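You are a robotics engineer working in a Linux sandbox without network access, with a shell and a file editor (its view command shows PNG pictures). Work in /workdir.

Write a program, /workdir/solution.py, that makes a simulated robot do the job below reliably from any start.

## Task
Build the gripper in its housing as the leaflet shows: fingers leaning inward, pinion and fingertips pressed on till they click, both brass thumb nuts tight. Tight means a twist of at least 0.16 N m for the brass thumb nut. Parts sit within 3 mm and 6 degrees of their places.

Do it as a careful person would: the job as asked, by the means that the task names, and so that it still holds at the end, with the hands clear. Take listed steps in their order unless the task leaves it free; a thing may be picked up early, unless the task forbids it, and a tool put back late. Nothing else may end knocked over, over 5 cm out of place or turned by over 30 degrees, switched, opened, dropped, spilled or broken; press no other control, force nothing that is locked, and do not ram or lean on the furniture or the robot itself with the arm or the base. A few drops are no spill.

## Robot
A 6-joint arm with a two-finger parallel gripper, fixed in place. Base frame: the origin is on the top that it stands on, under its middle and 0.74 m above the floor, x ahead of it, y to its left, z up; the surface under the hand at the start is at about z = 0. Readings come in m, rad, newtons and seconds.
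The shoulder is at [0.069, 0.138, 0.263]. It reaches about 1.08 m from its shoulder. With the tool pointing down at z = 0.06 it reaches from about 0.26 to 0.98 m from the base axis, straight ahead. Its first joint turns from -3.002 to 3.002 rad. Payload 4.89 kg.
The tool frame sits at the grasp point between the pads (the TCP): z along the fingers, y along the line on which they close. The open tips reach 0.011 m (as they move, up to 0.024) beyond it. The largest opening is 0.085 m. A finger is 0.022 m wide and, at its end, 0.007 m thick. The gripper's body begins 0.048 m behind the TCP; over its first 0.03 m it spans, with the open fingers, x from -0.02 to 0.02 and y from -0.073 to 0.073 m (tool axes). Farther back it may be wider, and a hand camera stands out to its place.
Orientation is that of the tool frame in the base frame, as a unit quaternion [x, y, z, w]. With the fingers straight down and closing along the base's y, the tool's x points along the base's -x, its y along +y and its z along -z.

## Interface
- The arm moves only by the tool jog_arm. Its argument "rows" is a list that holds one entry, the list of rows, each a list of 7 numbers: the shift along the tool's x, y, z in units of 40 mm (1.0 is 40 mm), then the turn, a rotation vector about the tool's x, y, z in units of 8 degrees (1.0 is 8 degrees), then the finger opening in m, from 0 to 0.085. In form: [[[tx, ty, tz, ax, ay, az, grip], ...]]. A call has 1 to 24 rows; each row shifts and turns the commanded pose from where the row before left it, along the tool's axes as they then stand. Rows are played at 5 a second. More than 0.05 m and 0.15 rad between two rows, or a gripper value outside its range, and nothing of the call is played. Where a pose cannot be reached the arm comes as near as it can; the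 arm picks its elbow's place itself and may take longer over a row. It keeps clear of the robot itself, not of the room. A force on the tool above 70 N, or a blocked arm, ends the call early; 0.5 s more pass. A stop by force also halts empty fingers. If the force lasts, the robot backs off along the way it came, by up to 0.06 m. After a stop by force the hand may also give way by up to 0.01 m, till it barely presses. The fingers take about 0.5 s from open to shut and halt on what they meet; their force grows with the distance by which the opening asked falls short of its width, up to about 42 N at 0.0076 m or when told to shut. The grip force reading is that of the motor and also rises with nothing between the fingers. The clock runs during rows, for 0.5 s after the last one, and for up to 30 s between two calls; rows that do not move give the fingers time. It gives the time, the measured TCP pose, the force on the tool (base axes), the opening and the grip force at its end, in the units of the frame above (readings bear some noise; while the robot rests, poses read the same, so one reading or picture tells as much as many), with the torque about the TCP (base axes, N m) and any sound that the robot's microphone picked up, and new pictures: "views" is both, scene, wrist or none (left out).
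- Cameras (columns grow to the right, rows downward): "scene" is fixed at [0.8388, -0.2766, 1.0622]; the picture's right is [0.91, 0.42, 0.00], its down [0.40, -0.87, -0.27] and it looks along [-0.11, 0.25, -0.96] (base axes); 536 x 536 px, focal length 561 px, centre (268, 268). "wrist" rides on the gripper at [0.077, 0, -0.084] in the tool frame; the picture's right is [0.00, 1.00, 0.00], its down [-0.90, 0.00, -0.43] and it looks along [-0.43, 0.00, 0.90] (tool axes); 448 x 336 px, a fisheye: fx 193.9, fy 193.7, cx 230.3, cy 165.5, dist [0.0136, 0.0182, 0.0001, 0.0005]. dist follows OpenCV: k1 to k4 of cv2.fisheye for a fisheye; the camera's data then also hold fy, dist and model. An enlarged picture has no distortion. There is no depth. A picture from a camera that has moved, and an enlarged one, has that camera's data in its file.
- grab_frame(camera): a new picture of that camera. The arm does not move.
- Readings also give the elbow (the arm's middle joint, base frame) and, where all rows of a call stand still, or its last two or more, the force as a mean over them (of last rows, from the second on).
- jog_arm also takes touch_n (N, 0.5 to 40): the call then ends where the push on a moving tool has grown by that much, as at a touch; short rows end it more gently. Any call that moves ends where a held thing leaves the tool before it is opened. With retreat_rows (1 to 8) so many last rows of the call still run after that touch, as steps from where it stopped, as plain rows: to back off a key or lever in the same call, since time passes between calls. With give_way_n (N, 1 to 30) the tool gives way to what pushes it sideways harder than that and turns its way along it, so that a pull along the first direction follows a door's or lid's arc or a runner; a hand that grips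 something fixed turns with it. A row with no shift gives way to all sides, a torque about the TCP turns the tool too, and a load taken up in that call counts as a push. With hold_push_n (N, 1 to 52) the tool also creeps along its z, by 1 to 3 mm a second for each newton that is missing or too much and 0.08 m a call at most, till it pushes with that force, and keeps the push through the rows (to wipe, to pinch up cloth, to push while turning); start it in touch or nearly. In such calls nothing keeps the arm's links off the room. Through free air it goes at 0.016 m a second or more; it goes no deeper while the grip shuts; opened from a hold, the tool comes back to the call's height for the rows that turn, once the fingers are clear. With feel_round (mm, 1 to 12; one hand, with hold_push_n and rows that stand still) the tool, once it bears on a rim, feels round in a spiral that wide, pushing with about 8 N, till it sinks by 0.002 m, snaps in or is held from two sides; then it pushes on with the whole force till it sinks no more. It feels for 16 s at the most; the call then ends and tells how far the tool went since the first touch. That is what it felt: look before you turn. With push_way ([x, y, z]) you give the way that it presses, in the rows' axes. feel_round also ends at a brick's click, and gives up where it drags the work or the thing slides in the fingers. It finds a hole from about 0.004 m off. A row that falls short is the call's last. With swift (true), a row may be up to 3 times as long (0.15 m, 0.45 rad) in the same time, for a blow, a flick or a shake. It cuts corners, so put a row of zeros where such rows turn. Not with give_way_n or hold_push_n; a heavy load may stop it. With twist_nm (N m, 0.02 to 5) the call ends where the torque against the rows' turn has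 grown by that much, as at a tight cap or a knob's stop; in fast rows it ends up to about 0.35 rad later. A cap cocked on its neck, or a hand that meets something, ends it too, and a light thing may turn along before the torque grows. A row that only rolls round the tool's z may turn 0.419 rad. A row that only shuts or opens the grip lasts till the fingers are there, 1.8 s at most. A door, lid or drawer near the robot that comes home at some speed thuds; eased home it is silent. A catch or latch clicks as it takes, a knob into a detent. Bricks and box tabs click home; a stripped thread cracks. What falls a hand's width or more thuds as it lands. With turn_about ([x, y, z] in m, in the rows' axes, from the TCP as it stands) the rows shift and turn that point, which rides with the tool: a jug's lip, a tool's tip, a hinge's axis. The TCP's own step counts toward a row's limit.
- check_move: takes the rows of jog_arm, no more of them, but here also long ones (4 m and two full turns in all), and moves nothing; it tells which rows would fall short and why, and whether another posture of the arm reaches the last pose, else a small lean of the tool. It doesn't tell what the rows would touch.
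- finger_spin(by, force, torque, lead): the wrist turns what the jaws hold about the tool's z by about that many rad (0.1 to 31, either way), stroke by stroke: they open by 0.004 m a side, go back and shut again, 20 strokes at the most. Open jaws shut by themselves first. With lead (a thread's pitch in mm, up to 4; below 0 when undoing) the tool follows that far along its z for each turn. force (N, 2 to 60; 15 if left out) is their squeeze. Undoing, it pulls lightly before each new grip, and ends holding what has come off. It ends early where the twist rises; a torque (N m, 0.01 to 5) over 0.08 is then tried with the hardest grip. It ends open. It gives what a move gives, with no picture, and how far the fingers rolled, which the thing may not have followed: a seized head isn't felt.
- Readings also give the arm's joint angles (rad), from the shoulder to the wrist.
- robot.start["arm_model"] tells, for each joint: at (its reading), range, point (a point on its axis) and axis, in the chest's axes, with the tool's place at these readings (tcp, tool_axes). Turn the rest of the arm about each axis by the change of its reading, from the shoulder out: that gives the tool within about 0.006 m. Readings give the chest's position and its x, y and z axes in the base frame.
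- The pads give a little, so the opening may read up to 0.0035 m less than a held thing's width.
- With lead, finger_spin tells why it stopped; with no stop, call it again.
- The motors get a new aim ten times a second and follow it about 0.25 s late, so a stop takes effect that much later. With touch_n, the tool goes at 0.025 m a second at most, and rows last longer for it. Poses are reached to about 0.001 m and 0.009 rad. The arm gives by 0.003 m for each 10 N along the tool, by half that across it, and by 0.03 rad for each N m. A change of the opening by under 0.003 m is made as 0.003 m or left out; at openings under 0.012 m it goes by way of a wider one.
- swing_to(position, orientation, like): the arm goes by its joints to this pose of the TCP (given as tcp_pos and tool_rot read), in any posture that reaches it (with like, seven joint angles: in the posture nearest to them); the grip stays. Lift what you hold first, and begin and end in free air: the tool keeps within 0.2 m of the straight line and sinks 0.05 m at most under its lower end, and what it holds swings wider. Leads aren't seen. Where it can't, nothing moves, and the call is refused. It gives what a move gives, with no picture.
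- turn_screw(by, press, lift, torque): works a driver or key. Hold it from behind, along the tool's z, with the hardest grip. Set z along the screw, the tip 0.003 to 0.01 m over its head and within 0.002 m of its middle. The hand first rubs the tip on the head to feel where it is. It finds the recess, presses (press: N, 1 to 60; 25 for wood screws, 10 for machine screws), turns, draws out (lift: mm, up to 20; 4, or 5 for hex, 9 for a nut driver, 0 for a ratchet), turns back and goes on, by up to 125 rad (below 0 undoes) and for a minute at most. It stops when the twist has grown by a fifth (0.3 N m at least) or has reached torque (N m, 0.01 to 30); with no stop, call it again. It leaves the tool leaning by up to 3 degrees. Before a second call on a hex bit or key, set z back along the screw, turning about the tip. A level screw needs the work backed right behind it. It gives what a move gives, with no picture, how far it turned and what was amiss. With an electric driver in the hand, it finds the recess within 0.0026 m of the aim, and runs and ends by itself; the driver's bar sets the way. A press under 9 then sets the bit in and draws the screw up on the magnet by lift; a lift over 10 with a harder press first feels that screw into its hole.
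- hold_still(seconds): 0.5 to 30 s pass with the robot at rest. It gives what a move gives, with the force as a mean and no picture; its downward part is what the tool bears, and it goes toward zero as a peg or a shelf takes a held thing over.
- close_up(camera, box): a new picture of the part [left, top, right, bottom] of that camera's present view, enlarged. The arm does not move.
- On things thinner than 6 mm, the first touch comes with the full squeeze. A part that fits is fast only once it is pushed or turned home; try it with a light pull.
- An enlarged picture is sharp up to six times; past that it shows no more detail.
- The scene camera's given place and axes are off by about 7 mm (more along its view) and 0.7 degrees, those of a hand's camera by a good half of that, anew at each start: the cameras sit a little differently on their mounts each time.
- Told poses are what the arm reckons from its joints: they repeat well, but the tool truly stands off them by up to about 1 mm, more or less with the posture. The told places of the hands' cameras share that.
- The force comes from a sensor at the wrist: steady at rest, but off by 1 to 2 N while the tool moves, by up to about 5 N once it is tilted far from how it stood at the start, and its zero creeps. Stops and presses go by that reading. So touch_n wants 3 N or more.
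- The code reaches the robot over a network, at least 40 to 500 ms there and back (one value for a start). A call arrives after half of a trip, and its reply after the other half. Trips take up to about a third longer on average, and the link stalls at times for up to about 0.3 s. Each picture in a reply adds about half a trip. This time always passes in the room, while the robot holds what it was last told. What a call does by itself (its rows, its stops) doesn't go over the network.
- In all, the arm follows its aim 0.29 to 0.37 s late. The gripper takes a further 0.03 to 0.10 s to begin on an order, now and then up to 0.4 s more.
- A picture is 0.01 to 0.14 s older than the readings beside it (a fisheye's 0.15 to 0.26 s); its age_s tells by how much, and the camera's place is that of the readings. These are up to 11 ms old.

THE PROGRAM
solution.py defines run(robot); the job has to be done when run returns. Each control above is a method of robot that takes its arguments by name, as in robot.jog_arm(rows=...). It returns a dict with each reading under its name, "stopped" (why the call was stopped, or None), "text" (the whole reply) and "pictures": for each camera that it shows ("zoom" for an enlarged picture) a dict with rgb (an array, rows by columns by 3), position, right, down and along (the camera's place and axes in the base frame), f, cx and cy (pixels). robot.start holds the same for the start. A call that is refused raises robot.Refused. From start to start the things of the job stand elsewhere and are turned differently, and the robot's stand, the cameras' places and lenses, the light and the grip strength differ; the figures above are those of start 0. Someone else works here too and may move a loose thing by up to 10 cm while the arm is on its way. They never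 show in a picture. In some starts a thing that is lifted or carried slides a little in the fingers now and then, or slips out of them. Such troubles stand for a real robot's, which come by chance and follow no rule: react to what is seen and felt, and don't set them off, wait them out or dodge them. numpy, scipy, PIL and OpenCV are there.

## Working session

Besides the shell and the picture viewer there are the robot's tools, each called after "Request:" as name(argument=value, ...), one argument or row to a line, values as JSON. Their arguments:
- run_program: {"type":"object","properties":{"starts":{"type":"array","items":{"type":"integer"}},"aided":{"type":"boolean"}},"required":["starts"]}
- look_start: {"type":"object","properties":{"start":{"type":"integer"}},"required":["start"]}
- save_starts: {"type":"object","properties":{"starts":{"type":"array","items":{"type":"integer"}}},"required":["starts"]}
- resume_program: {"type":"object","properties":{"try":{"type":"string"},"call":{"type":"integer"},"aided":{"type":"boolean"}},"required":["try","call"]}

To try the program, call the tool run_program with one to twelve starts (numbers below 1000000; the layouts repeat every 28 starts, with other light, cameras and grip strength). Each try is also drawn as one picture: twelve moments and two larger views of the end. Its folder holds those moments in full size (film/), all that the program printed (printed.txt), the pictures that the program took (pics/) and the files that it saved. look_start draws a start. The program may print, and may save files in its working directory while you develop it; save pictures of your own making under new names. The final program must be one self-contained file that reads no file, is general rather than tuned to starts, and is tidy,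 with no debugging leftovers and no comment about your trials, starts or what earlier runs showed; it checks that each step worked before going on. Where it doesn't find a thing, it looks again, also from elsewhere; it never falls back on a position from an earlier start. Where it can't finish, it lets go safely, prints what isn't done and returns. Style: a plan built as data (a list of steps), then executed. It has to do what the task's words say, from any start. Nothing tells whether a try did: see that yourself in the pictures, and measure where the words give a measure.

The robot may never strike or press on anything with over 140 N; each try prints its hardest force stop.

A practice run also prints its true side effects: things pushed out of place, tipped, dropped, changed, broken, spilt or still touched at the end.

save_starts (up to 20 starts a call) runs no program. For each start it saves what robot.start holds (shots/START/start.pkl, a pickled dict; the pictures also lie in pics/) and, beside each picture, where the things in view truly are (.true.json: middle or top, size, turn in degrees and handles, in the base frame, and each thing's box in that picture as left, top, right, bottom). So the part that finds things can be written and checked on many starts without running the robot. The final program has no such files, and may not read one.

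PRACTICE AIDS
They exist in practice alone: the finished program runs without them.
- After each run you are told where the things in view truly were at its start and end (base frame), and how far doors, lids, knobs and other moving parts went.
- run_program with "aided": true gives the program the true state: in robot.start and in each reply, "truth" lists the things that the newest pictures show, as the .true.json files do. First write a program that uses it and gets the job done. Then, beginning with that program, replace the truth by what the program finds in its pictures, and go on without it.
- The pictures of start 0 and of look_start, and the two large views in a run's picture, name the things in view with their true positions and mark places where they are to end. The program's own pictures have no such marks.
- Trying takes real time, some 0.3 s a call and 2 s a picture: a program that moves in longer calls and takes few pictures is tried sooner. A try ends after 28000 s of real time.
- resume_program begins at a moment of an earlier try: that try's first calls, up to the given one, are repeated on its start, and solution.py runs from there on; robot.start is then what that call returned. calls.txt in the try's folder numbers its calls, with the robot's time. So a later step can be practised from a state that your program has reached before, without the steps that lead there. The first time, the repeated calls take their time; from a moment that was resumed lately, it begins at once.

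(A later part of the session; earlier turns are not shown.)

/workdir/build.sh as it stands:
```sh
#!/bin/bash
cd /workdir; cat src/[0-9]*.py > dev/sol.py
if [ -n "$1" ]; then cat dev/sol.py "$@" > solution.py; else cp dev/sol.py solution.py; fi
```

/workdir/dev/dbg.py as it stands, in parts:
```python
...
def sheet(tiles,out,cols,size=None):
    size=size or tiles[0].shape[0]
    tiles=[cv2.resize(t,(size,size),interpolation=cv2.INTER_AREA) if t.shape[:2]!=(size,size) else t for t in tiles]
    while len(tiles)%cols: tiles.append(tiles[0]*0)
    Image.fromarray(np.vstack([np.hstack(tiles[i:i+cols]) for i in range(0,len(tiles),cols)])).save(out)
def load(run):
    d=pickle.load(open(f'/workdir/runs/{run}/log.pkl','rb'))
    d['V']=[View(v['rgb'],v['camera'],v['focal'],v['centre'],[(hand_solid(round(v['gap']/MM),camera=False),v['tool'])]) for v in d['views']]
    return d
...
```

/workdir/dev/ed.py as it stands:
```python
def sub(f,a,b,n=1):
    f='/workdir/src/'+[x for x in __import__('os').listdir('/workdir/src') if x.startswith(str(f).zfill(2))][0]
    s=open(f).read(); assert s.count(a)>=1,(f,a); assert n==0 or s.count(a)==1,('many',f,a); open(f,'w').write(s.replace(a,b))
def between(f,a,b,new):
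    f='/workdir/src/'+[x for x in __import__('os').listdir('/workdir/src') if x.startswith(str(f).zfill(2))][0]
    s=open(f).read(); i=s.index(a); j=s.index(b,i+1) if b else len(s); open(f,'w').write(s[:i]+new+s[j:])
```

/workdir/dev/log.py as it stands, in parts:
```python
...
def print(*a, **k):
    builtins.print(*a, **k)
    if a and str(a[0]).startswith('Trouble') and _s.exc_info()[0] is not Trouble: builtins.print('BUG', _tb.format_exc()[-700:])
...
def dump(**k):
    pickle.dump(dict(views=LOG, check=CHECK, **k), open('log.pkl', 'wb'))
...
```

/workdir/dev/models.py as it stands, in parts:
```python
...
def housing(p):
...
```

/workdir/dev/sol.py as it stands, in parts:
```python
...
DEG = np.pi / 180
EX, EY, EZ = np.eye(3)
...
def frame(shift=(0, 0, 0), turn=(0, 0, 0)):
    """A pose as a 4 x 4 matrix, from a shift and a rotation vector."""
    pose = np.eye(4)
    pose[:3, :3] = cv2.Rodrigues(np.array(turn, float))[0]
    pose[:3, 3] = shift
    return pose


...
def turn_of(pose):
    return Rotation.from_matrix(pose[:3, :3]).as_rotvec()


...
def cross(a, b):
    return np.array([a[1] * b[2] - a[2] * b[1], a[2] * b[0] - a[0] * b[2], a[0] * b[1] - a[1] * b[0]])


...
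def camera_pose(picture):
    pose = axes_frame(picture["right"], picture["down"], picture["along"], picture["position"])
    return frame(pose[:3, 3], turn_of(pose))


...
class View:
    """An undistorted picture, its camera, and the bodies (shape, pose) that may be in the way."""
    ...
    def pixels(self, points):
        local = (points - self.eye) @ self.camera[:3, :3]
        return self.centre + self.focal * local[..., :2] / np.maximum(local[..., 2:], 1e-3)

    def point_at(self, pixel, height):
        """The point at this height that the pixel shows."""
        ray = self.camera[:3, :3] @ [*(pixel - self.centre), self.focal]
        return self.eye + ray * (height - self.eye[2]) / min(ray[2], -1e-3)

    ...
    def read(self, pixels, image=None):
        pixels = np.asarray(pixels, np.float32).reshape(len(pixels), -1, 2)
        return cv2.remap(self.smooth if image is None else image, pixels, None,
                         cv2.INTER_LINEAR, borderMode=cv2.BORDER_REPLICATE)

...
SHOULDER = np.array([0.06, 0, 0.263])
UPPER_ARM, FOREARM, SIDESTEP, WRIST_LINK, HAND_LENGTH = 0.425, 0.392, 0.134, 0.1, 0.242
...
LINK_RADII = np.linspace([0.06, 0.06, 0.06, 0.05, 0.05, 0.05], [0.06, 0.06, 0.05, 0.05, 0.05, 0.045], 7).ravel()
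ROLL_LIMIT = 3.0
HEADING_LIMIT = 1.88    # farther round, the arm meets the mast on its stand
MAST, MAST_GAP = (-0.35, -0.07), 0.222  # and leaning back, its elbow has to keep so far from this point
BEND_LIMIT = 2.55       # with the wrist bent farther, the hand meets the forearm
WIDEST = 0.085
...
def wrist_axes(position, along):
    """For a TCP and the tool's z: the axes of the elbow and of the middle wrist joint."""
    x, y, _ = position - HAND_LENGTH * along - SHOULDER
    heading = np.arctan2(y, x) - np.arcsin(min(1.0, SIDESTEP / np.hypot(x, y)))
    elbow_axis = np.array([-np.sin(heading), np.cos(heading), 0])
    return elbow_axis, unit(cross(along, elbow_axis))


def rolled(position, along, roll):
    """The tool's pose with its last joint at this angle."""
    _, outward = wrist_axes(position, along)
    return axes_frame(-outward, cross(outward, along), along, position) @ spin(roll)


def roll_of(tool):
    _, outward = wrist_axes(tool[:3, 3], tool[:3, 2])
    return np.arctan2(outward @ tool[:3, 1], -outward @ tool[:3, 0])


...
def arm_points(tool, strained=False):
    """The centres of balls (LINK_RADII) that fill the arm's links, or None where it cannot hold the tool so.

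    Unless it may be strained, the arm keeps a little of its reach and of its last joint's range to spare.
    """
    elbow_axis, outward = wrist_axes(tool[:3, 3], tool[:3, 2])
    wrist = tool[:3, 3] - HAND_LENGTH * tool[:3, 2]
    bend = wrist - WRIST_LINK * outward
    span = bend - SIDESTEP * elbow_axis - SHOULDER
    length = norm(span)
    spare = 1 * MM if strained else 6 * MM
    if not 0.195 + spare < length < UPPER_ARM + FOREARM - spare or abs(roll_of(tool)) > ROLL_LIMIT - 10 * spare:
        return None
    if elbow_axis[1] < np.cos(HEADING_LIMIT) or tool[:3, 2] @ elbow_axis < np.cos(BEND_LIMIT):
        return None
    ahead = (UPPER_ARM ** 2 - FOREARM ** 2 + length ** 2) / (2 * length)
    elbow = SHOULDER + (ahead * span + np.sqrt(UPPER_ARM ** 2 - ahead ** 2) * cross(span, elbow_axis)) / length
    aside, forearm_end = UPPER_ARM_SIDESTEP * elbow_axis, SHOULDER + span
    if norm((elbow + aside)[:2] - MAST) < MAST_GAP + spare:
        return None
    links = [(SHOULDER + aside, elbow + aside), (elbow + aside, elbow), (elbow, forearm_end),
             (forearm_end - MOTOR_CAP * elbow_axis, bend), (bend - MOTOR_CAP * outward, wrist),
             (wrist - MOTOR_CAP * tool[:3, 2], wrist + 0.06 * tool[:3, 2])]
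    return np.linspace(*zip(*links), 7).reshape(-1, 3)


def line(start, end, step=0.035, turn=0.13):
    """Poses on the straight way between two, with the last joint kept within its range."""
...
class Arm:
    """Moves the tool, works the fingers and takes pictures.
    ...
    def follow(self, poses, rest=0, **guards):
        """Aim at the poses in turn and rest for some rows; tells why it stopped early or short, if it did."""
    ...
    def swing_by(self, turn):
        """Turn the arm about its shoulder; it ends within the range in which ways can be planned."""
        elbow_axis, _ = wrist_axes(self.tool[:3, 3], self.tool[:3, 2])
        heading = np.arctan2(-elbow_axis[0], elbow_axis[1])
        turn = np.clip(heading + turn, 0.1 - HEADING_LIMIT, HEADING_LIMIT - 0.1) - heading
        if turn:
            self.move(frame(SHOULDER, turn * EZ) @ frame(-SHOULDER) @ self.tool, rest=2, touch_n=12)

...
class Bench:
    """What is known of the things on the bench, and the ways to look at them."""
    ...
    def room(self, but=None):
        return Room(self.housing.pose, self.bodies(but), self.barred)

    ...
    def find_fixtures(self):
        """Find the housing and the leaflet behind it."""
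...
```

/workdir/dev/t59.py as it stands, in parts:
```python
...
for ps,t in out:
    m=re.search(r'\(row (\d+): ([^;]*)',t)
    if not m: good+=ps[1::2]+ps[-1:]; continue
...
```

```bash
cd /workdir/dev && cat > t62.py <<'EOF'
from dbg import *
import glob, sol
for f in sorted(glob.glob('../shots/*/start.pkl')):
    s=pickle.load(open(f,'rb')); n=int(f.split('/')[2])
    t=frame(s['tcp_pos'],Rotation.from_quat(s['tool_rot']).as_rotvec())
    sol.MAST_GAP=0.222; P=sol.arm_points(t,True)
    if P is None:
        sol.MAST_GAP=0; P=sol.arm_points(t,True)
        print(n,n%28,np.round(t[:3,3],3),None if P is None else (np.round(P.reshape(7,6,3)[-1,0],3),norm(P.reshape(7,6,3)[-1,0,:2]-MAST)),s.get('joint_angles',s.get('joint angles')))
EOF
timeout 300 python t62.py; cat dbg.py
```

```text
2011 23 [0.13 0.06 0.35] (array([-0.25,  0.09,  0.58]), np.float64(0.18879114983544193)) [0.232, -0.721, 0.0, 2.26, 0.981, 1.974, -0.016]
2039 23 [0.13 0.06 0.35] (array([-0.25,  0.09,  0.58]), np.float64(0.18988533898778173)) [0.23, -0.719, 0.0, 2.258, 0.981, 1.972, -0.016]
2078 6 [-0.14 -0.36  0.39] None [1.388, -1.62, 0.0, 1.447, -0.169, 1.571, 1.388]
23 23 [0.13 0.06 0.35] (array([-0.25,  0.09,  0.58]), np.float64(0.19017789468073382)) [0.23, -0.719, 0.0, 2.26, 0.981, 1.972, -0.016]
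6 6 [ 0.01 -0.53  0.36] None [-1.915, 0.073, 0.0, 1.721, 1.794, 1.571, -1.915]
78 22 [-0.12 -0.77  0.26] None [-1.974, 0.754, 0.0, 1.007, 1.761, 1.571, -1.974]
919 23 [0.13 0.06 0.35] (array([-0.25,  0.09,  0.58]), np.float64(0.18938409046706078)) [0.23, -0.719, 0.0, 2.258, 0.981, 1.974, -0.014]
946 22 [-0.01 -0.56  0.33] None [-1.943, 0.164, 0.0, 1.7, 1.862, 1.571, -1.943]
947 23 [0.13 0.06 0.35] (array([-0.25,  0.09,  0.58]), np.float64(0.18919988737084376)) [0.23, -0.719, 0.0, 2.258, 0.981, 1.974, -0.014]
975 23 [0.13 0.06 0.35] (array([-0.25,  0.09,  0.58]), np.float64(0.18849054205265098)) [0.234, -0.719, 0.0, 2.258, 0.979, 1.972, -0.014]
import pickle, numpy as np, cv2, json, time, sys
from PIL import Image
from sol import *
np.set_printoptions(precision=2,suppress=True,linewidth=170)
def overlay(view,items,scale=1,text=''):
    im=cv2.resize(view.rgb,None,fx=scale,fy=scale,interpolation=cv2.INTER_CUBIC).copy()
    for sh,pose in items:
        for u in view.pixels(apply(pose,sh.points[edges_in(view,sh,pose)])):
            x,y=np.round((u+.5)*scale-.5).astype(int); im[y:y+1,x:x+1]=(0,255,0)
    cv2.putText(im,text,(3,14),0,0.45,(255,0,0),1)
    return im
def sheet(tiles,out,cols,size=None):
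    size=size or tiles[0].shape[0]
    tiles=[cv2.resize(t,(size,size),interpolation=cv2.INTER_AREA) if t.shape[:2]!=(size,size) else t for t in tiles]
    while len(tiles)%cols: tiles.append(tiles[0]*0)
    Image.fromarray(np.vstack([np.hstack(tiles[i:i+cols]) for i in range(0,len(tiles),cols)])).save(out)
def load(run):
    d=pickle.load(open(f'/workdir/runs/{run}/log.pkl','rb'))
    d['V']=[View(v['rgb'],v['camera'],v['focal'],v['centre'],[(hand_solid(round(v['gap']/MM),camera=False),v['tool'])]) for v in d['views']]
    return d
def resid(view,shape,pose):
    ch=edges_in(view,shape,pose); px,n=view.outline(shape,pose,ch); m,w=view.find_edges(px,n,2.5); return np.median(abs(m[w>0.3]))*view.pixel_size(apply(pose,shape.middle))*1000
KINDS=(SERVO,PINION,RACK,COVER,NUT,FINGER,TIP)
def truth(layout):
    tr={}
    for c in('scene','wrist'):
        for x in json.load(open(f'/workdir/shots/{layout%28}/pics/000_{c}.true.json'))['things']: tr[x['name'],tuple(x['centre'])]=x
    return list(tr.values())
NAME={'servo':SERVO,'toothed rack':RACK,'gripper finger':FINGER,'cover plate':COVER,'pinion':PINION,'fingertip':TIP,'brass thumb nut':NUT,'roller':ROLLER}
def true_thing(x,off=0):
    k=NAME[x['name']]; rest=k.rests[1 if x['tilt']>45 else 0]
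    p=spin((x['yaw']+off)*DEG)@rest; m=apply(p,k.shape.middle)
    return Thing(k,frame((x['centre'][0]-m[0],x['centre'][1]-m[1],x['foot_top_z'][0]))@p)
```

```bash
cd /workdir/dev && cat > t63.py <<'EOF'
from dbg import *
import glob
J=[]
best=[]
for f in sorted(glob.glob('../shots/*/start.pkl')):
    s=pickle.load(open(f,'rb')); n=int(f.split('/')[2])
    q=s.get('joint_angles',s.get('joint angles')); J.append(q)
    if q[1]<-0.5 or q[3]<0.5 or q[4]<0.7 or abs(q[0])>1.7: print(n,n%28,np.round(s['tcp_pos'],2),q)
    p=s['pictures']['scene']; v=View(p['rgb'],camera_pose(p),p['f'],(p['cx'],p['cy']))
    u=v.pixels(np.array([[-0.25,-0.06,0.3]]))[0]
    best.append((norm(u-268),n,u))
print(len(J),np.min(J,0),np.max(J,0)); print([k for k in s])
best.sort(key=lambda x:x[0]); print(best[:5])
sheet([pickle.load(open(f'../shots/{n}/start.pkl','rb'))['pictures']['scene']['rgb'] for n in (best[0][1],best[3][1],2078,23)],'/tmp/m.png',2)
EOF
timeout 300 python t63.py
```

```text
2011 23 [0.13 0.06 0.35] [0.232, -0.721, 0.0, 2.26, 0.981, 1.974, -0.016]
2029 13 [ 0.11 -0.43  0.34] [-1.772, -0.168, 0.0, 2.007, 1.84, 1.571, -1.772]
2039 23 [0.13 0.06 0.35] [0.23, -0.719, 0.0, 2.258, 0.981, 1.972, -0.016]
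2054 10 [ 0.13 -0.42  0.29] [-1.721, -0.127, 0.0, 2.094, 1.965, 1.571, -1.719]
2078 6 [-0.14 -0.36  0.39] [1.388, -1.62, 0.0, 1.447, -0.169, 1.571, 1.388]
23 23 [0.13 0.06 0.35] [0.23, -0.719, 0.0, 2.26, 0.981, 1.972, -0.016]
4 4 [ 0.11 -0.47  0.32] [-1.745, -0.037, 0.0, 1.934, 1.895, 1.571, -1.744]
6 6 [ 0.01 -0.53  0.36] [-1.915, 0.073, 0.0, 1.721, 1.794, 1.571, -1.915]
78 22 [-0.12 -0.77  0.26] [-1.974, 0.754, 0.0, 1.007, 1.761, 1.571, -1.974]
902 6 [ 0.12 -0.46  0.31] [-1.737, -0.058, 0.0, 1.99, 1.934, 1.571, -1.737]
917 21 [-0.15  0.47  0.35] [1.719, 0.037, 0.0, 1.785, 1.819, 1.569, 1.717]
919 23 [0.13 0.06 0.35] [0.23, -0.719, 0.0, 2.258, 0.981, 1.974, -0.014]
930 6 [ 0.1  -0.48  0.38] [-1.768, -0.063, 0.0, 1.794, 1.731, 1.571, -1.768]
945 21 [-0.23  0.53  0.29] [1.847, 0.279, 0.0, 1.646, 1.925, 1.571, 1.848]
946 22 [-0.01 -0.56  0.33] [-1.943, 0.164, 0.0, 1.7, 1.862, 1.571, -1.943]
947 23 [0.13 0.06 0.35] [0.23, -0.719, 0.0, 2.258, 0.981, 1.974, -0.014]
949 25 [ 0.1  -0.57  0.38] [-1.738, 0.157, 0.0, 1.559, 1.717, 1.571, -1.738]
975 23 [0.13 0.06 0.35] [0.234, -0.719, 0.0, 2.258, 0.979, 1.972, -0.014]
190 [-1.97 -1.62  0.    1.01 -0.17  1.57 -1.97] [1.85 0.75 0.   2.29 2.02 1.97 1.85]
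['stopped', 'text', 'time_s', 'tcp_pos', 'tool_rot', 'force', 'torque', 'finger_gap', 'grasp_force', 'joint angles', 'elbow', 'chest position', 'chest axes', 'pictures', 'arm_model']
[(np.float64(277.11827905093395), 113, array([ 39.96, 110.54])), (np.float64(281.0625969827116), 918, array([110.47,  35.24])), (np.float64(292.6436233947163), 2003, array([44.05, 79.63])), (np.float64(332.88677174617413), 2019, array([ 93.01, -15.18])), (np.float64(335.8565520169318), 952, array([25.28, 35.87]))]
```

View /tmp/m.png

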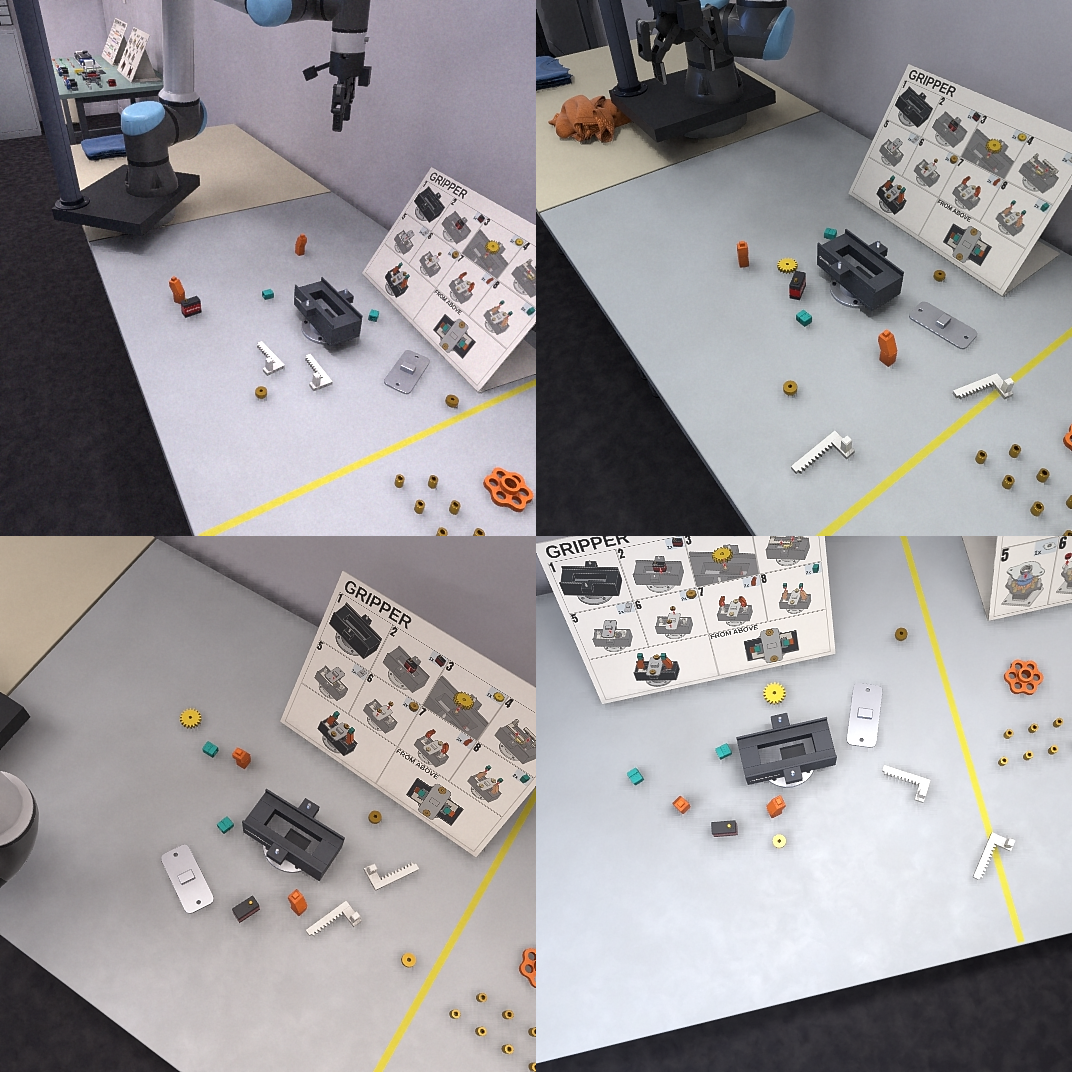

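```bash
cd /workdir/dev && cat > t61.py <<'EOF'
from t59 import *
import sol
sol.MAST_GAP=0
def rec(tool):
    P=sol.arm_points(tool,True)
    return None if P is None else P
G=np.array([p for p in map(rec,good) if p is not None]); B=np.array([p for p in (rec(p) for p,_ in bad) if p is not None])
res=[]
for mx in np.arange(-0.15,0.05,0.005):
  for my in np.arange(-0.3,-0.1,0.005):
    g=(norm(G[...,:2]-(mx,my),axis=2)-LINK_RADII).min(1); b=(norm(B[...,:2]-(mx,my),axis=2)-LINK_RADII).min(1)
    r=np.sort(b)[-2]
    res.append(((g<r).sum(),mx,my,r,g.min(),b.min()))
res.sort(); 
for r in res[:12]: print(np.round(np.array(r)*1000))
# heading limit: shoulder link gap
_,mx,my,r,*_=res[0]
for h in (1.7,1.8,1.88,1.95,2.0,2.1,2.2,2.4,-1.88,-2,-2.2,-2.4):
    print(h, norm(SHOULDER[:2]+0.158*np.array([-np.sin(h),np.cos(h)])-(mx,my))-0.06, np.abs(np.cross(np.r_[np.cos(h),np.sin(h),0],np.r_[(mx,my)-SHOULDER[:2],0])[2]))
EOF
timeout 300 python t61.py
```

```text
Counter({"the arm would meet the robot's body": 56}) 3406 56
[39000.   -55.  -215.    64.   -18.    30.]
[39000.   -55.  -210.    60.   -23.    25.]
[40000.   -65.  -280.   129.    46.    96.]
[40000.   -65.  -275.   124.    41.    91.]
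[40000.   -65.  -270.   119.    36.    86.]
[40000.   -65.  -265.   114.    31.    81.]
[40000.   -60.  -255.   104.    21.    70.]
[40000.   -60.  -250.    99.    16.    65.]
[40000.   -60.  -245.    94.    11.    60.]
[40000.   -60.  -240.    89.     6.    55.]
[40000.   -60.  -235.    85.     1.    50.]
[40000.   -60.  -230.    80.    -4.    46.]
1.7 0.13905578576298483 0.14174301947557158
1.8 0.12327102002345605 0.16084092791000607
1.88 0.11065528845706812 0.1749707991190975
1.95 0.09970447168051663 0.18641924596597154
2.0 0.09197735171446383 0.1940407739425889
2.1 0.07691503668138713 0.20781098965358974
2.2 0.06268037650279641 0.21950482664915208
2.4 0.03883895479465038 0.23621791460475
-1.88 0.25361834333792505 0.04412172556336927
-2 0.2386383304531291 0.015097634227317719
-2.2 0.2116836274207109 0.033550653770646505
-2.4 0.1826145151209147 0.0808613830779854
```

```bash
cd /workdir/dev && cat >> t61.py <<'EOF'
m=(-0.055,-0.2)
D=norm(G[...,:2]-m,axis=2)-LINK_RADII
for i in np.argsort(D.min(1))[:60]:
    k=D[i].argmin(); print(int(D[i,k]*1000),'link',k%6,'at',k//6,np.round(G[i,k]*1000))
D=norm(B[...,:2]-m,axis=2)-LINK_RADII
print(np.sort(D.min(1)*1000).round(), D.argmin(1))
# mast position from scene pictures
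import glob
for n in (113,918,2003,2019):
    s=pickle.load(open(f'../shots/{n}/start.pkl','rb')); p=s['pictures']['scene']; v=View(p['rgb'],camera_pose(p),p['f'],(p['cx'],p['cy']))
    if n==113: print(n,v.point_at(np.array([70.,205]),0.105))
    if n==2019: print(n,v.point_at(np.array([90.,92]),0.105))
EOF
timeout 300 python t61.py | tail -70
```

```text
2.2 0.06268037650279641 0.21950482664915208
2.4 0.03883895479465038 0.23621791460475
-1.88 0.25361834333792505 0.04412172556336927
-2 0.2386383304531291 0.015097634227317719
-2.2 0.2116836274207109 0.033550653770646505
-2.4 0.1826145151209147 0.0808613830779854
-33 link 1 at 0 [ -61. -174.  664.]
-23 link 1 at 1 [ -54. -163.  661.]
-19 link 1 at 1 [ -58. -159.  661.]
-6 link 1 at 2 [ -52. -146.  660.]
-1 link 1 at 2 [ -53. -142.  661.]
8 link 1 at 0 [ -66. -132.  678.]
9 link 1 at 3 [ -41. -132.  662.]
13 link 1 at 0 [ -67. -128.  679.]
14 link 1 at 2 [ -47. -126.  669.]
18 link 1 at 3 [ -43. -122.  665.]
19 link 1 at 2 [ -56. -120.  668.]
23 link 1 at 3 [ -40. -117.  667.]
27 link 1 at 3 [ -42. -113.  667.]
27 link 1 at 3 [ -42. -113.  668.]
27 link 1 at 4 [ -25. -117.  666.]
28 link 1 at 3 [ -36. -114.  669.]
29 link 1 at 4 [ -24. -116.  666.]
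33 link 1 at 1 [ -68. -108.  675.]
34 link 1 at 2 [ -45. -106.  675.]
37 link 1 at 4 [ -22. -108.  669.]
38 link 1 at 4 [ -23. -107.  669.]
38 link 1 at 4 [ -25. -106.  669.]
39 link 1 at 2 [ -53. -101.  674.]
40 link 1 at 3 [ -44. -100.  671.]
41 link 1 at 4 [ -27. -102.  670.]
42 link 1 at 1 [-62. -98. 680.]
43 link 1 at 0 [-77. -99. 684.]
43 link 1 at 3 [-41. -97. 672.]
46 link 1 at 5 [  -8. -105.  670.]
46 link 1 at 3 [-40. -95. 673.]
46 link 1 at 2 [-56. -93. 675.]
47 link 1 at 4 [-29. -96. 671.]
47 link 1 at 3 [-33. -95. 674.]
47 link 1 at 3 [-38. -93. 673.]
48 link 1 at 1 [-64. -92. 680.]
48 link 1 at 4 [-30. -94. 671.]
48 link 1 at 4 [-30. -94. 671.]
49 link 1 at 5 [ -11. -100.  671.]
49 link 1 at 5 [ -11. -100.  671.]
50 link 2 at 0 [-46. -90. 664.]
50 link 2 at 0 [-34. -92. 667.]
50 link 2 at 0 [-36. -91. 667.]
51 link 2 at 0 [-19. -95. 670.]
51 link 2 at 0 [-66. -89. 659.]
51 link 1 at 0 [-80. -91. 685.]
51 link 1 at 5 [-17. -95. 671.]
52 link 2 at 0 [-19. -94. 670.]
52 link 1 at 5 [-11. -97. 672.]
52 link 2 at 0 [-18. -94. 670.]
52 link 1 at 5 [-13. -96. 672.]
53 link 1 at 4 [-23. -91. 673.]
53 link 1 at 4 [-27. -90. 672.]
53 link 2 at 0 [ -9. -97. 671.]
53 link 1 at 4 [-24. -91. 673.]
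53 link 2 at 0 [-46. -87. 665.]
53 link 1 at 5 [ -5. -98. 672.]
53 link 1 at 5 [-11. -95. 672.]
54 link 1 at 2 [-49. -86. 678.]
54 link 2 at 0 [-17. -93. 671.]
54 link 2 at 0 [-24. -90. 670.]
[ 15.  22.  23.  24.  26.  26.  28.  29.  30.  30.  31.  32.  32.  35.  36.  36.  36.  36.  36.  37.  37.  38.  38.  38.  39.  39.  39.  40.  40.  41.  41.  42.  44.
  44.  44.  44.  44.  44.  44.  44.  45.  45.  45.  45.  46.  46.  46.  47.  48.  49.  49.  49.  49.  50.  51. 176.] [ 2  2 25 25  2  2 31  2  2  2 31  2  2  2 31  2  2  2  2  2  2 31  2  2  2  2  2  2 31  2  2  2 31  2  2  2  2  3  2  2  2 31  2  2  2  2 31  2 25 31  2 31  2 31  2 31]
113 [-0.08 -0.21  0.1 ]
2019 [-0.07 -0.2   0.11]
```

```bash
cd /workdir && ls runs | tail -40 | tr '\n' ' '; ls runs/065_start134/film runs/066_start146/film
```

```text
056_start113 056_start115 056_start116 056_start117 056_start118 056_start119 062_start113 062_start115 063_start120 063_start121 063_start122 063_start123 063_start124 063_start125 063_start126 063_start127 064_start125 065_start128 065_start129 065_start130 065_start131 065_start132 065_start133 065_start134 065_start135 065_start136 065_start137 066_start138 066_start139 066_start140 066_start141 066_start142 066_start143 066_start144 066_start145 066_start146 066_start147 066_start148 066_start149 067_start138 runs/065_start134/film:
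00_0s.png
01_35s.png
02_66s.png
03_111s.png
04_152s.png
05_231s.png
06_287s.png
07_415s.png
08_608s.png
09_915s.png
10_1089s.png
11_1214s.png

runs/066_start146/film:
00_0s.png
01_9s.png
02_18s.png
03_25s.png
04_31s.png
05_39s.png
06_44s.png
07_51s.png
08_58s.png
09_62s.png
10_68s.png
11_71s.png
```

View /workdir/runs/065_start134/film.png

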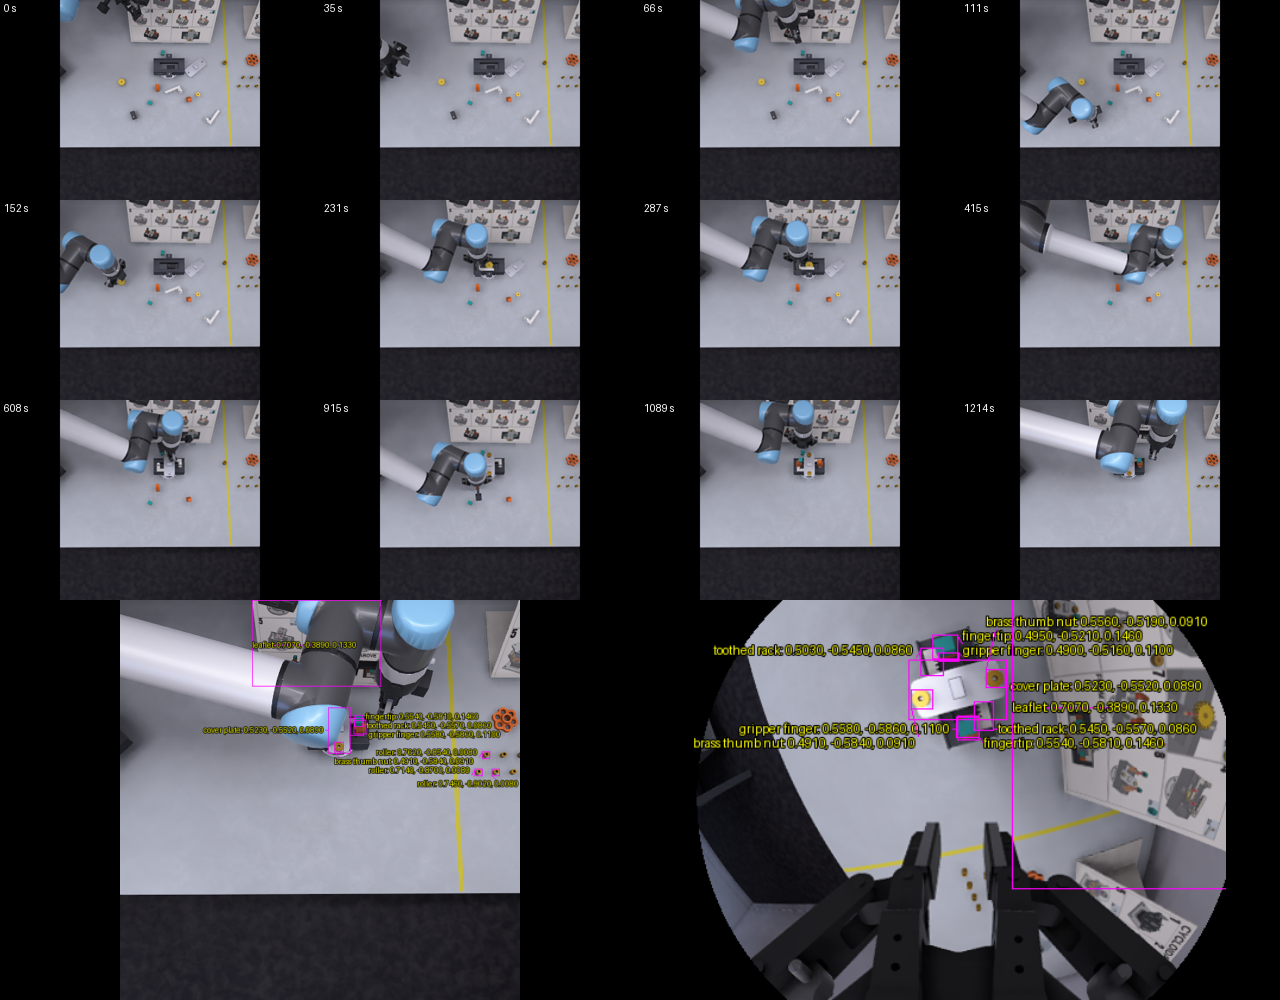

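```bash
cd /workdir/dev && cat > t62.py <<'EOF'
from dbg import *
import glob, sol
from t59 import good,bad
sol.MAST_GAP=0; sol.HEADING_LIMIT=2.5
S=[]
for f in sorted(glob.glob('../shots/*/start.pkl')):
    s=pickle.load(open(f,'rb')); n=int(f.split('/')[2])
    t=frame(s['tcp_pos'],Rotation.from_quat(s['tool_rot']).as_rotvec())
    P=sol.arm_points(t,True)
    if P is not None: S.append((n,P,s['joint angles'][0]))
G=np.array([p for p in (sol.arm_points(t,True) for t in good) if p is not None]); B=np.array([p for p in (sol.arm_points(t,True) for t,_ in bad) if p is not None])
fore=np.arange(42)%6>=2
for m in ((-0.07,-0.2),(-0.08,-0.19),(-0.075,-0.18),(-0.06,-0.18)):
    gap=lambda P: (norm(P[...,:2]-m,axis=-1))[...,fore].min(-1)
    print(m,sorted((round(float(gap(P)),3),n,q) for n,P,q in S)[:5])
    print('   good',np.sort(gap(G))[:8].round(3)*1000,'bad',np.percentile(gap(B),[0,10,50,90,97])*1000)
EOF
timeout 300 python t62.py
```

```text
Counter({"the arm would meet the robot's body": 56}) 3406 56
(-0.07, -0.2) [(0.054, 946, -1.943), (0.056, 6, -1.915), (0.062, 2078, 1.388), (0.07, 78, -1.974), (0.089, 930, -1.768)]
   good [111. 112. 114. 114. 116. 117. 117. 117.] bad [ 78.65  92.21 108.68 117.95 119.94]
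(-0.08, -0.19) [(0.048, 2078, 1.388), (0.068, 6, -1.915), (0.068, 946, -1.943), (0.082, 78, -1.974), (0.102, 930, -1.768)]
   good [102. 105. 108. 109. 109. 110. 110. 111.] bad [ 73.55  88.65 104.63 118.04 121.  ]
(-0.075, -0.18) [(0.045, 2078, 1.388), (0.065, 946, -1.943), (0.067, 6, -1.915), (0.09, 78, -1.974), (0.099, 2029, -1.772)]
   good [ 92.  94.  97.  97.  98.  99.  99. 102.] bad [ 62.38  77.66  93.46 107.99 111.22]
(-0.06, -0.18) [(0.05, 946, -1.943), (0.054, 6, -1.915), (0.057, 2078, 1.388), (0.084, 2029, -1.772), (0.088, 78, -1.974)]
   good [91. 91. 92. 92. 94. 94. 95. 95.] bad [56.57 70.91 86.93 96.57 99.1 ]
```

```bash
cd /workdir && cat > dev/probe2.py <<'EOF'


import pickle, time
MAST_GAP = 0
def run(robot):
    global HEADING_LIMIT
    b = Bench(Arm(robot)); a = b.arm; a.opening = WIDEST; b.find_fixtures(); a.swing_by(0); room = b.room(); H = b.housing.pose
    print(robot.start['joint angles'], H[:3, 3])
    rng = np.random.default_rng(1); out = []
    HEADING_LIMIT = 2.3
    while len(out) < 200:
        h = rng.uniform(-2.25, -1.3); r = rng.uniform(0.22, 0.8)
        p = SHOULDER * (1, 1, 0) + r * np.array([np.cos(h), np.sin(h), 0]) + SIDESTEP * np.array([-np.sin(h), np.cos(h), 0]) + rng.uniform(0.05, 0.35) * EZ
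        t = rolled(p, -EZ, roll_of(a.aim))
        if arm_points(t) is None: continue
        h0 = -1.2
        p0 = SHOULDER * (1, 1, 0) + r * np.array([np.cos(h0), np.sin(h0), 0]) + SIDESTEP * np.array([-np.sin(h0), np.cos(h0), 0]) + p[2] * EZ
        v = rolled(p0, -EZ, roll_of(a.aim))
        first = line(a.aim, v); first = [first[i] for i in np.unique(np.linspace(0, len(first) - 1, 4).round().astype(int))]
        ps = [a.aim] + first + [frame(SHOULDER, k * (h - h0) * EZ) @ frame(-SHOULDER) @ v for k in np.linspace(0, 1, 21)[1:]]
        rows = [np.r_[(inv(u) @ w)[:3, 3] / 0.04, turn_of(inv(u) @ w) / (8 * DEG), 0.085].tolist() for u, w in zip(ps, ps[1:])]
        try: rep = robot.check_move(rows=[rows]); txt = rep['text']
        except robot.Refused as e: txt = 'REFUSED ' + str(e)
        out.append((ps, txt))
    pickle.dump(out, open('probe2.pkl', 'wb')); print(len(out))
    import cv2
    cv2.imwrite('own_scene.png', robot.grab_frame(camera='scene')['pictures']['scene']['rgb'][..., ::-1])
EOF
./build.sh dev/probe2.py
```

```text
(no output)
```

Request:
run_program(
  starts=[146],
)

```text
start 146: the program ran to its end; ended at 39 s after 203 calls; force stops 0; side effects: none; picture: runs/068_start146/film.png
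truly, at the start (base frame, m): servo middle [0.092, -0.712, 0.022], turned 158.0 degrees; toothed rack middle [0.152, -0.843, 0.016], turned 160.0 degrees; gripper finger middle [0.307, -0.553, 0.032], turned -179.0 degrees; toothed rack middle [0.287, -0.872, 0.016], turned -30.0 degrees; gripper finger middle [0.146, -0.776, 0.032], turned 76.0 degrees; cover plate middle [0.082, -0.598, 0.009], turned -29.0 degrees; pinion middle [0.328, -0.422, 0.005], turned -13.0 degrees; fingertip middle [0.296, -0.49, 0.008], turned 91.0 degrees; fingertip middle [0.194, -0.597, 0.008], turned -16.0 degrees; brass thumb nut middle [0.171, -0.97, 0.007], turned 34.0 degrees; brass thumb nut middle [0.35, -0.803, 0.007], turned -123.0 degrees
truly, at the end (base frame, m): servo middle [0.092, -0.712, 0.022], turned 158.0 degrees; toothed rack middle [0.152, -0.843, 0.016], turned 160.0 degrees; gripper finger middle [0.307, -0.553, 0.032], turned -179.0 degrees; toothed rack middle [0.287, -0.872, 0.016], turned -30.0 degrees; gripper finger middle [0.146, -0.776, 0.032], turned 76.0 degrees; cover plate middle [0.082, -0.598, 0.009], turned -29.0 degrees; pinion middle [0.328, -0.422, 0.005], turned -13.0 degrees; fingertip middle [0.296, -0.49, 0.008], turned 91.0 degrees; fingertip middle [0.194, -0.597, 0.008], turned -16.0 degrees; brass thumb nut middle [0.171, -0.97, 0.007], turned 34.0 degrees; brass thumb nut middle [0.35, -0.803, 0.007], turned -123.0 degrees; roller middle [0.14, -1.07, 0.008], turned -90.0 degrees
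[-2.025, 0.742, 0.0, 0.876, 1.618, 1.571, -2.026] [ 2.24982536e-01 -7.19771422e-01 -1.34746378e-06]
200
```

```bash
cd /workdir/dev && cat > t64.py <<'EOF'
from dbg import *
import re,collections,sol
sol.MAST_GAP=0; sol.HEADING_LIMIT=2.5
out=pickle.load(open('../runs/068_start146/probe2.pkl','rb'))
why=collections.Counter(); R=[]
for ps,t in out:
    m=re.search(r'\(row (\d+): ([^;]*)',t)
    k=int(m.group(1)) if m else len(ps)-1
    why[m.group(2) if m else t[:30]]+=1
    P=sol.arm_points(ps[k],True)
    if P is None: continue
    P=P.reshape(7,6,3); ea,_=wrist_axes(ps[k][:3,3],ps[k][:3,2])
    R.append((bool(m),np.arctan2(-ea[0],ea[1]),np.arctan2((P[-1,0]-P[0,0])@cross(ea,EZ),(P[-1,0]-P[0,0])[2]),k,P[0,2],P[-1,2]))
print(why)
im=np.full((800,900,3),255,np.uint8)
for b,h,l,k,e,w in R:
    cv2.circle(im,(int((h+2.3)*800),int(600-l*450)),4,(0,0,255) if b else (0,160,0),-1)
for h in np.arange(-2.3,-1.2,0.1): cv2.putText(im,'%.1f'%h,(int((h+2.3)*800),790),0,0.5,(0,0,0)); cv2.line(im,(int((h+2.3)*800),0),(int((h+2.3)*800),770),(220,220,220))
for l in np.arange(-0.4,1.3,0.2): cv2.putText(im,'%.1f'%l,(860,int(600-l*450)),0,0.5,(0,0,0))
cv2.imwrite('/tmp/m.png',im)
EOF
timeout 300 python t64.py
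```

```text
Counter({'every row is in reach': 141, "the arm would meet the robot's body": 59})
```

View /tmp/m.png

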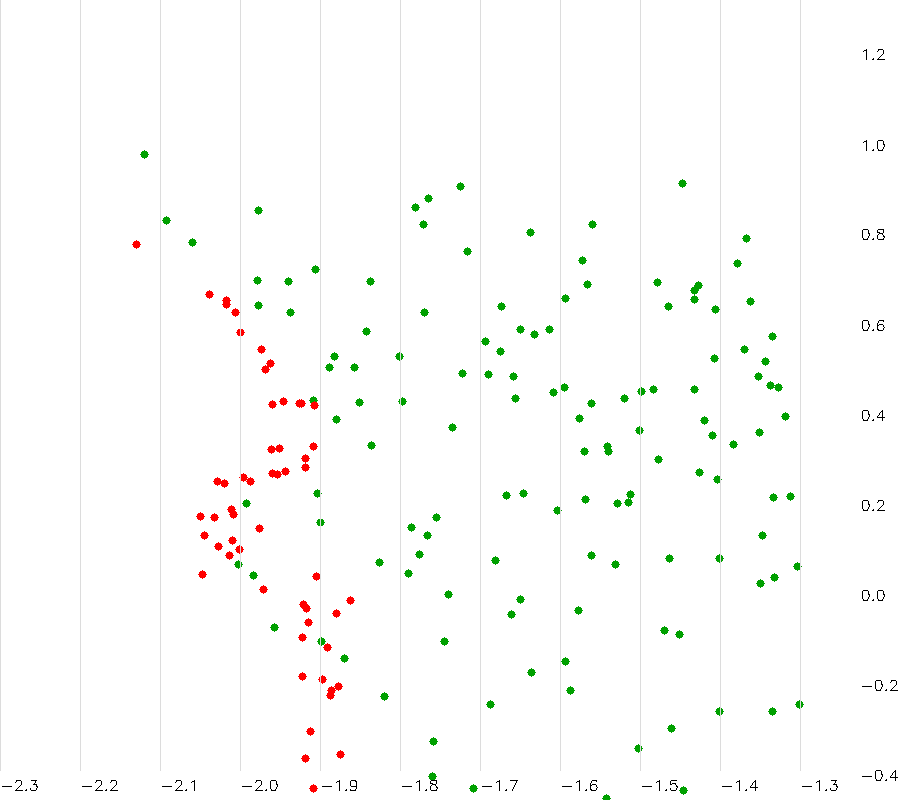

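```bash
cd /workdir/dev && cat > t65.py <<'EOF'
from t59 import *
import sol
sol.MAST_GAP=0; sol.HEADING_LIMIT=2.5
g2,b2=[],[]
for ps,t in pickle.load(open('../runs/068_start146/probe2.pkl','rb')):
    m=re.search(r'\(row (\d+): ([^;]*)',t)
    if not m: g2+=ps[5:]; continue
    k=int(m.group(1)); g2+=ps[5:k]; b2.append(ps[k])
def arr(L): return np.array([p for p in (sol.arm_points(t,True) for t in L) if p is not None]).reshape(-1,7,6,3)
G1,B1,G2,B2=arr(good),arr([p for p,_ in bad]),arr(g2),arr(b2)
hd=lambda P: np.arctan2(-(P[:,-1,0]-P[:,0,2])[:,0],(P[:,-1,0]-P[:,0,2])[:,1])
print(len(G1),len(B1),len(G2),len(B2),np.sort(hd(B2))[-8:])
G2=G2[hd(G2)>-1.86]; B2=B2[hd(B2)>-1.86]
res=[]
for mx in np.arange(-0.16,-0.04,0.005):
  for my in np.arange(-0.26,-0.14,0.005):
    d=lambda P: norm(P[:,:,1,:2]-(mx,my),axis=2).min(1)
    r=np.sort(d(B1))[-2]
    res.append(((d(G1)<r).sum()+(d(G2)<r).sum(),(d(G2)<r).sum(),mx*1000,my*1000,r*1000,d(G2).min()*1000))
res.sort()
for r in res[:14]: print(np.round(np.array(r)))
EOF
timeout 300 python t65.py
```

```text
Counter({"the arm would meet the robot's body": 56}) 3406 56
3406 56 3762 59 [-1.9  -1.89 -1.89 -1.89 -1.88 -1.88 -1.87 -1.86]
[  65.    0.  -60. -150.   71.   72.]
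[  65.    0.  -55. -145.   64.   69.]
[  65.    0.  -50. -145.   62.   65.]
[  65.    1.  -55. -150.   69.   68.]
[  66.    0.  -60. -145.   67.   74.]
[  68.    4.  -50. -150.   67.   63.]
[  70.    0.  -65. -150.   73.   77.]
[  70.    3.  -65. -155.   78.   76.]
[  70.    5.  -60. -155.   75.   71.]
[  72.    0.  -65. -145.   69.   79.]
[  74.    0.  -70. -155.   80.   81.]
[  74.    9.  -65. -160.   82.   75.]
[  74.    9.  -55. -155.   73.   66.]
[  76.   14.  -50. -155.   71.   61.]
```

```bash
cd /workdir/dev && cat > /tmp/e1.py <<'EOF'
from ed import *
sub(40,'''HEADING_LIMIT = 1.88    # farther round, the arm meets the mast on its stand
MAST, MAST_GAP = (-0.35, -0.07), 0.222  # and leaning back, its elbow has to keep so far from this point
''','''HEADING_LIMIT = 1.86    # farther round, the forearm meets the mast on the robot's stand
MAST, MAST_GAP = (-0.06, -0.15), 0.07   # the near side of that mast, and how far the elbow's axis keeps from it
''')
sub(40,'''    if norm((elbow + aside)[:2] - MAST) < MAST_GAP + spare:
        return None
''','')
sub(40,'''    return np.linspace(*zip(*links), 7).reshape(-1, 3)
''','''    points = np.linspace(*zip(*links), 7)
    return None if norm(points[:, 1, :2] - MAST, axis=1).min() < MAST_GAP + spare else points.reshape(-1, 3)
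''')
EOF
python -c "exec(open('/tmp/e1.py').read())" && cd .. && cat > dev/probe3.py <<'EOF'


def run(robot):
    b = Bench(Arm(robot)); a = b.arm; a.opening = WIDEST; b.find_fixtures(); H = b.housing.pose
    print(robot.start['joint angles'], H[:3, 3], turn_of(H))
    for h, r in ((-1.7, 0.45), (-1.2, 0.45), (-1.7, 0.3), (-0.6, 0.4)):
        p = SHOULDER * (1, 1, 0) + r * np.array([np.cos(h), np.sin(h), 0]) + SIDESTEP * np.array([-np.sin(h), np.cos(h), 0]) + 0.4 * EZ
        try:
            rep = robot.swing_to(position=p.tolist(), orientation=[0, 1, 0, 0], like=[h, 0, 0, 1.8, 1.8, 1.57, h])
            print(h, r, rep['text']); break
        except robot.Refused as e: print(h, r, 'REFUSED', e)
EOF
./build.sh dev/probe3.py
```

```text
(no output)
```

Request:
run_program(
  starts=[2078],
)

```text
start 2078: the program ran to its end; ended at 4 s after 5 calls; force stops 0; side effects: none; picture: runs/069_start2078/film.png
truly, at the start (base frame, m): servo middle [0.092, -0.712, 0.022], turned 158.0 degrees; toothed rack middle [0.152, -0.843, 0.016], turned 160.0 degrees; gripper finger middle [0.307, -0.553, 0.032], turned -179.0 degrees; toothed rack middle [0.287, -0.872, 0.016], turned -30.0 degrees; gripper finger middle [0.146, -0.776, 0.032], turned 76.0 degrees; cover plate middle [0.082, -0.598, 0.009], turned -29.0 degrees; pinion middle [0.328, -0.422, 0.005], turned -13.0 degrees; fingertip middle [0.296, -0.49, 0.008], turned 91.0 degrees; fingertip middle [0.194, -0.597, 0.008], turned -16.0 degrees; brass thumb nut middle [0.171, -0.97, 0.007], turned 34.0 degrees; brass thumb nut middle [0.35, -0.803, 0.007], turned -123.0 degrees
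truly, at the end (base frame, m): servo middle [0.092, -0.712, 0.022], turned 158.0 degrees; toothed rack middle [0.152, -0.843, 0.016], turned 160.0 degrees; gripper finger middle [0.307, -0.553, 0.032], turned -179.0 degrees; toothed rack middle [0.287, -0.872, 0.016], turned -30.0 degrees; gripper finger middle [0.146, -0.776, 0.032], turned 76.0 degrees; cover plate middle [0.082, -0.598, 0.009], turned -29.0 degrees; pinion middle [0.328, -0.422, 0.005], turned -13.0 degrees; fingertip middle [0.296, -0.49, 0.008], turned 91.0 degrees; fingertip middle [0.194, -0.597, 0.008], turned -16.0 degrees; brass thumb nut middle [0.171, -0.97, 0.007], turned 34.0 degrees; brass thumb nut middle [0.35, -0.803, 0.007], turned -123.0 degrees
[1.388, -1.62, 0.0, 1.447, -0.169, 1.571, 1.388] [ 2.10836454e-01 -7.23021087e-01 -8.58383877e-07] [-5.86017783e-09 -2.10702563e-09 -1.55843324e+00]
-1.7 0.45 REFUSED it found no way there; nothing moved
-1.2 0.45 REFUSED it found no way there; nothing moved
-1.7 0.3 REFUSED it found no way there; nothing moved
-0.6 0.4 REFUSED it found no way there; nothing moved
```

```bash
cd /workdir && grep -n "def frame" -A8 src/00_head.py && grep -n "def raised" -A4 src/*.py && cat > dev/probe3.py <<'EOF'


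def run(robot):
    b = Bench(Arm(robot)); a = b.arm; a.opening = WIDEST; b.find_fixtures(); H = b.housing.pose
    q = robot.start['joint angles']
    def show(s):
        r = robot.hold_still(seconds=0.5); print(s, r['joint angles'], r['tcp_pos'], r['elbow'])
    poses = [frame(SHOULDER, turn * EZ) @ frame(-SHOULDER) @ a.aim for turn in np.linspace(0, -q[0], 30)]
    show(a.follow(poses, rest=2, touch_n=12))
    behind = a.aim
    for x, z in ((-0.2, 0.6), (0.0, 0.65), (0.15, 0.65), (0.3, 0.6), (0.38, 0.45)):
        start = a.aim
        show(a.follow([frame(s * ((x, SIDESTEP, z) - start[:3, 3])) @ start for s in np.linspace(0, 1, 12)], rest=2, touch_n=12))
EOF
./build.sh dev/probe3.py
```

```text
32:def frame(shift=(0, 0, 0), turn=(0, 0, 0)):
33-    """A pose as a 4 x 4 matrix, from a shift and a rotation vector."""
34-    pose = np.eye(4)
35-    pose[:3, :3] = cv2.Rodrigues(np.array(turn, float))[0]
36-    pose[:3, 3] = shift
37-    return pose
38-
39-
40-def axes_frame(x, y, z, origin):
src/00_head.py:50:def raised(pose, height):
src/00_head.py-51-    return frame((0, 0, height)) @ pose
src/00_head.py-52-
src/00_head.py-53-
src/00_head.py-54-def apply(pose, points):
```

Request:
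run_program(
  starts=[2078],
)

```text
start 2078: the program ran to its end; ended at 78 s after 14 calls; force stops 0; side effects: none; picture: runs/070_start2078/film.png
truly, at the start (base frame, m): servo middle [0.092, -0.712, 0.022], turned 158.0 degrees; toothed rack middle [0.152, -0.843, 0.016], turned 160.0 degrees; gripper finger middle [0.307, -0.553, 0.032], turned -179.0 degrees; toothed rack middle [0.287, -0.872, 0.016], turned -30.0 degrees; gripper finger middle [0.146, -0.776, 0.032], turned 76.0 degrees; cover plate middle [0.082, -0.598, 0.009], turned -29.0 degrees; pinion middle [0.328, -0.422, 0.005], turned -13.0 degrees; fingertip middle [0.296, -0.49, 0.008], turned 91.0 degrees; fingertip middle [0.194, -0.597, 0.008], turned -16.0 degrees; brass thumb nut middle [0.171, -0.97, 0.007], turned 34.0 degrees; brass thumb nut middle [0.35, -0.803, 0.007], turned -123.0 degrees
truly, at the end (base frame, m): servo middle [0.092, -0.712, 0.022], turned 158.0 degrees; toothed rack middle [0.152, -0.843, 0.016], turned 160.0 degrees; gripper finger middle [0.307, -0.553, 0.032], turned -179.0 degrees; toothed rack middle [0.287, -0.872, 0.016], turned -30.0 degrees; gripper finger middle [0.146, -0.776, 0.032], turned 76.0 degrees; cover plate middle [0.082, -0.598, 0.009], turned -29.0 degrees; pinion middle [0.328, -0.422, 0.005], turned -13.0 degrees; fingertip middle [0.296, -0.49, 0.008], turned 91.0 degrees; fingertip middle [0.194, -0.597, 0.008], turned -16.0 degrees; brass thumb nut middle [0.171, -0.97, 0.007], turned 34.0 degrees; brass thumb nut middle [0.35, -0.803, 0.007], turned -123.0 degrees
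None [0.002, -1.618, 0.0, 1.447, -0.171, 1.573, 1.388] [-0.3315, 0.1329, 0.3869] [-0.365, 0.0058, 0.243]
None [-0.002, -1.11, 0.0, 1.161, 0.052, 1.573, 1.384] [-0.2003, 0.1337, 0.6016] [-0.321, 0.0071, 0.4521]
None [0.002, -0.867, 0.0, 1.3, 0.433, 1.573, 1.388] [-0.0001, 0.1334, 0.6519] [-0.2641, 0.0059, 0.538]
None [0.002, -0.674, 0.0, 1.381, 0.709, 1.573, 1.388] [0.1491, 0.1336, 0.6511] [-0.2053, 0.006, 0.595]
None [-0.002, -0.48, 0.0, 1.506, 1.028, 1.573, 1.384] [0.3, 0.133, 0.6011] [-0.136, 0.007, 0.6401]
None [0.0, -0.412, 0.0, 1.881, 1.47, 1.573, 1.386] [0.38, 0.1335, 0.4506] [-0.1098, 0.0069, 0.652]
```

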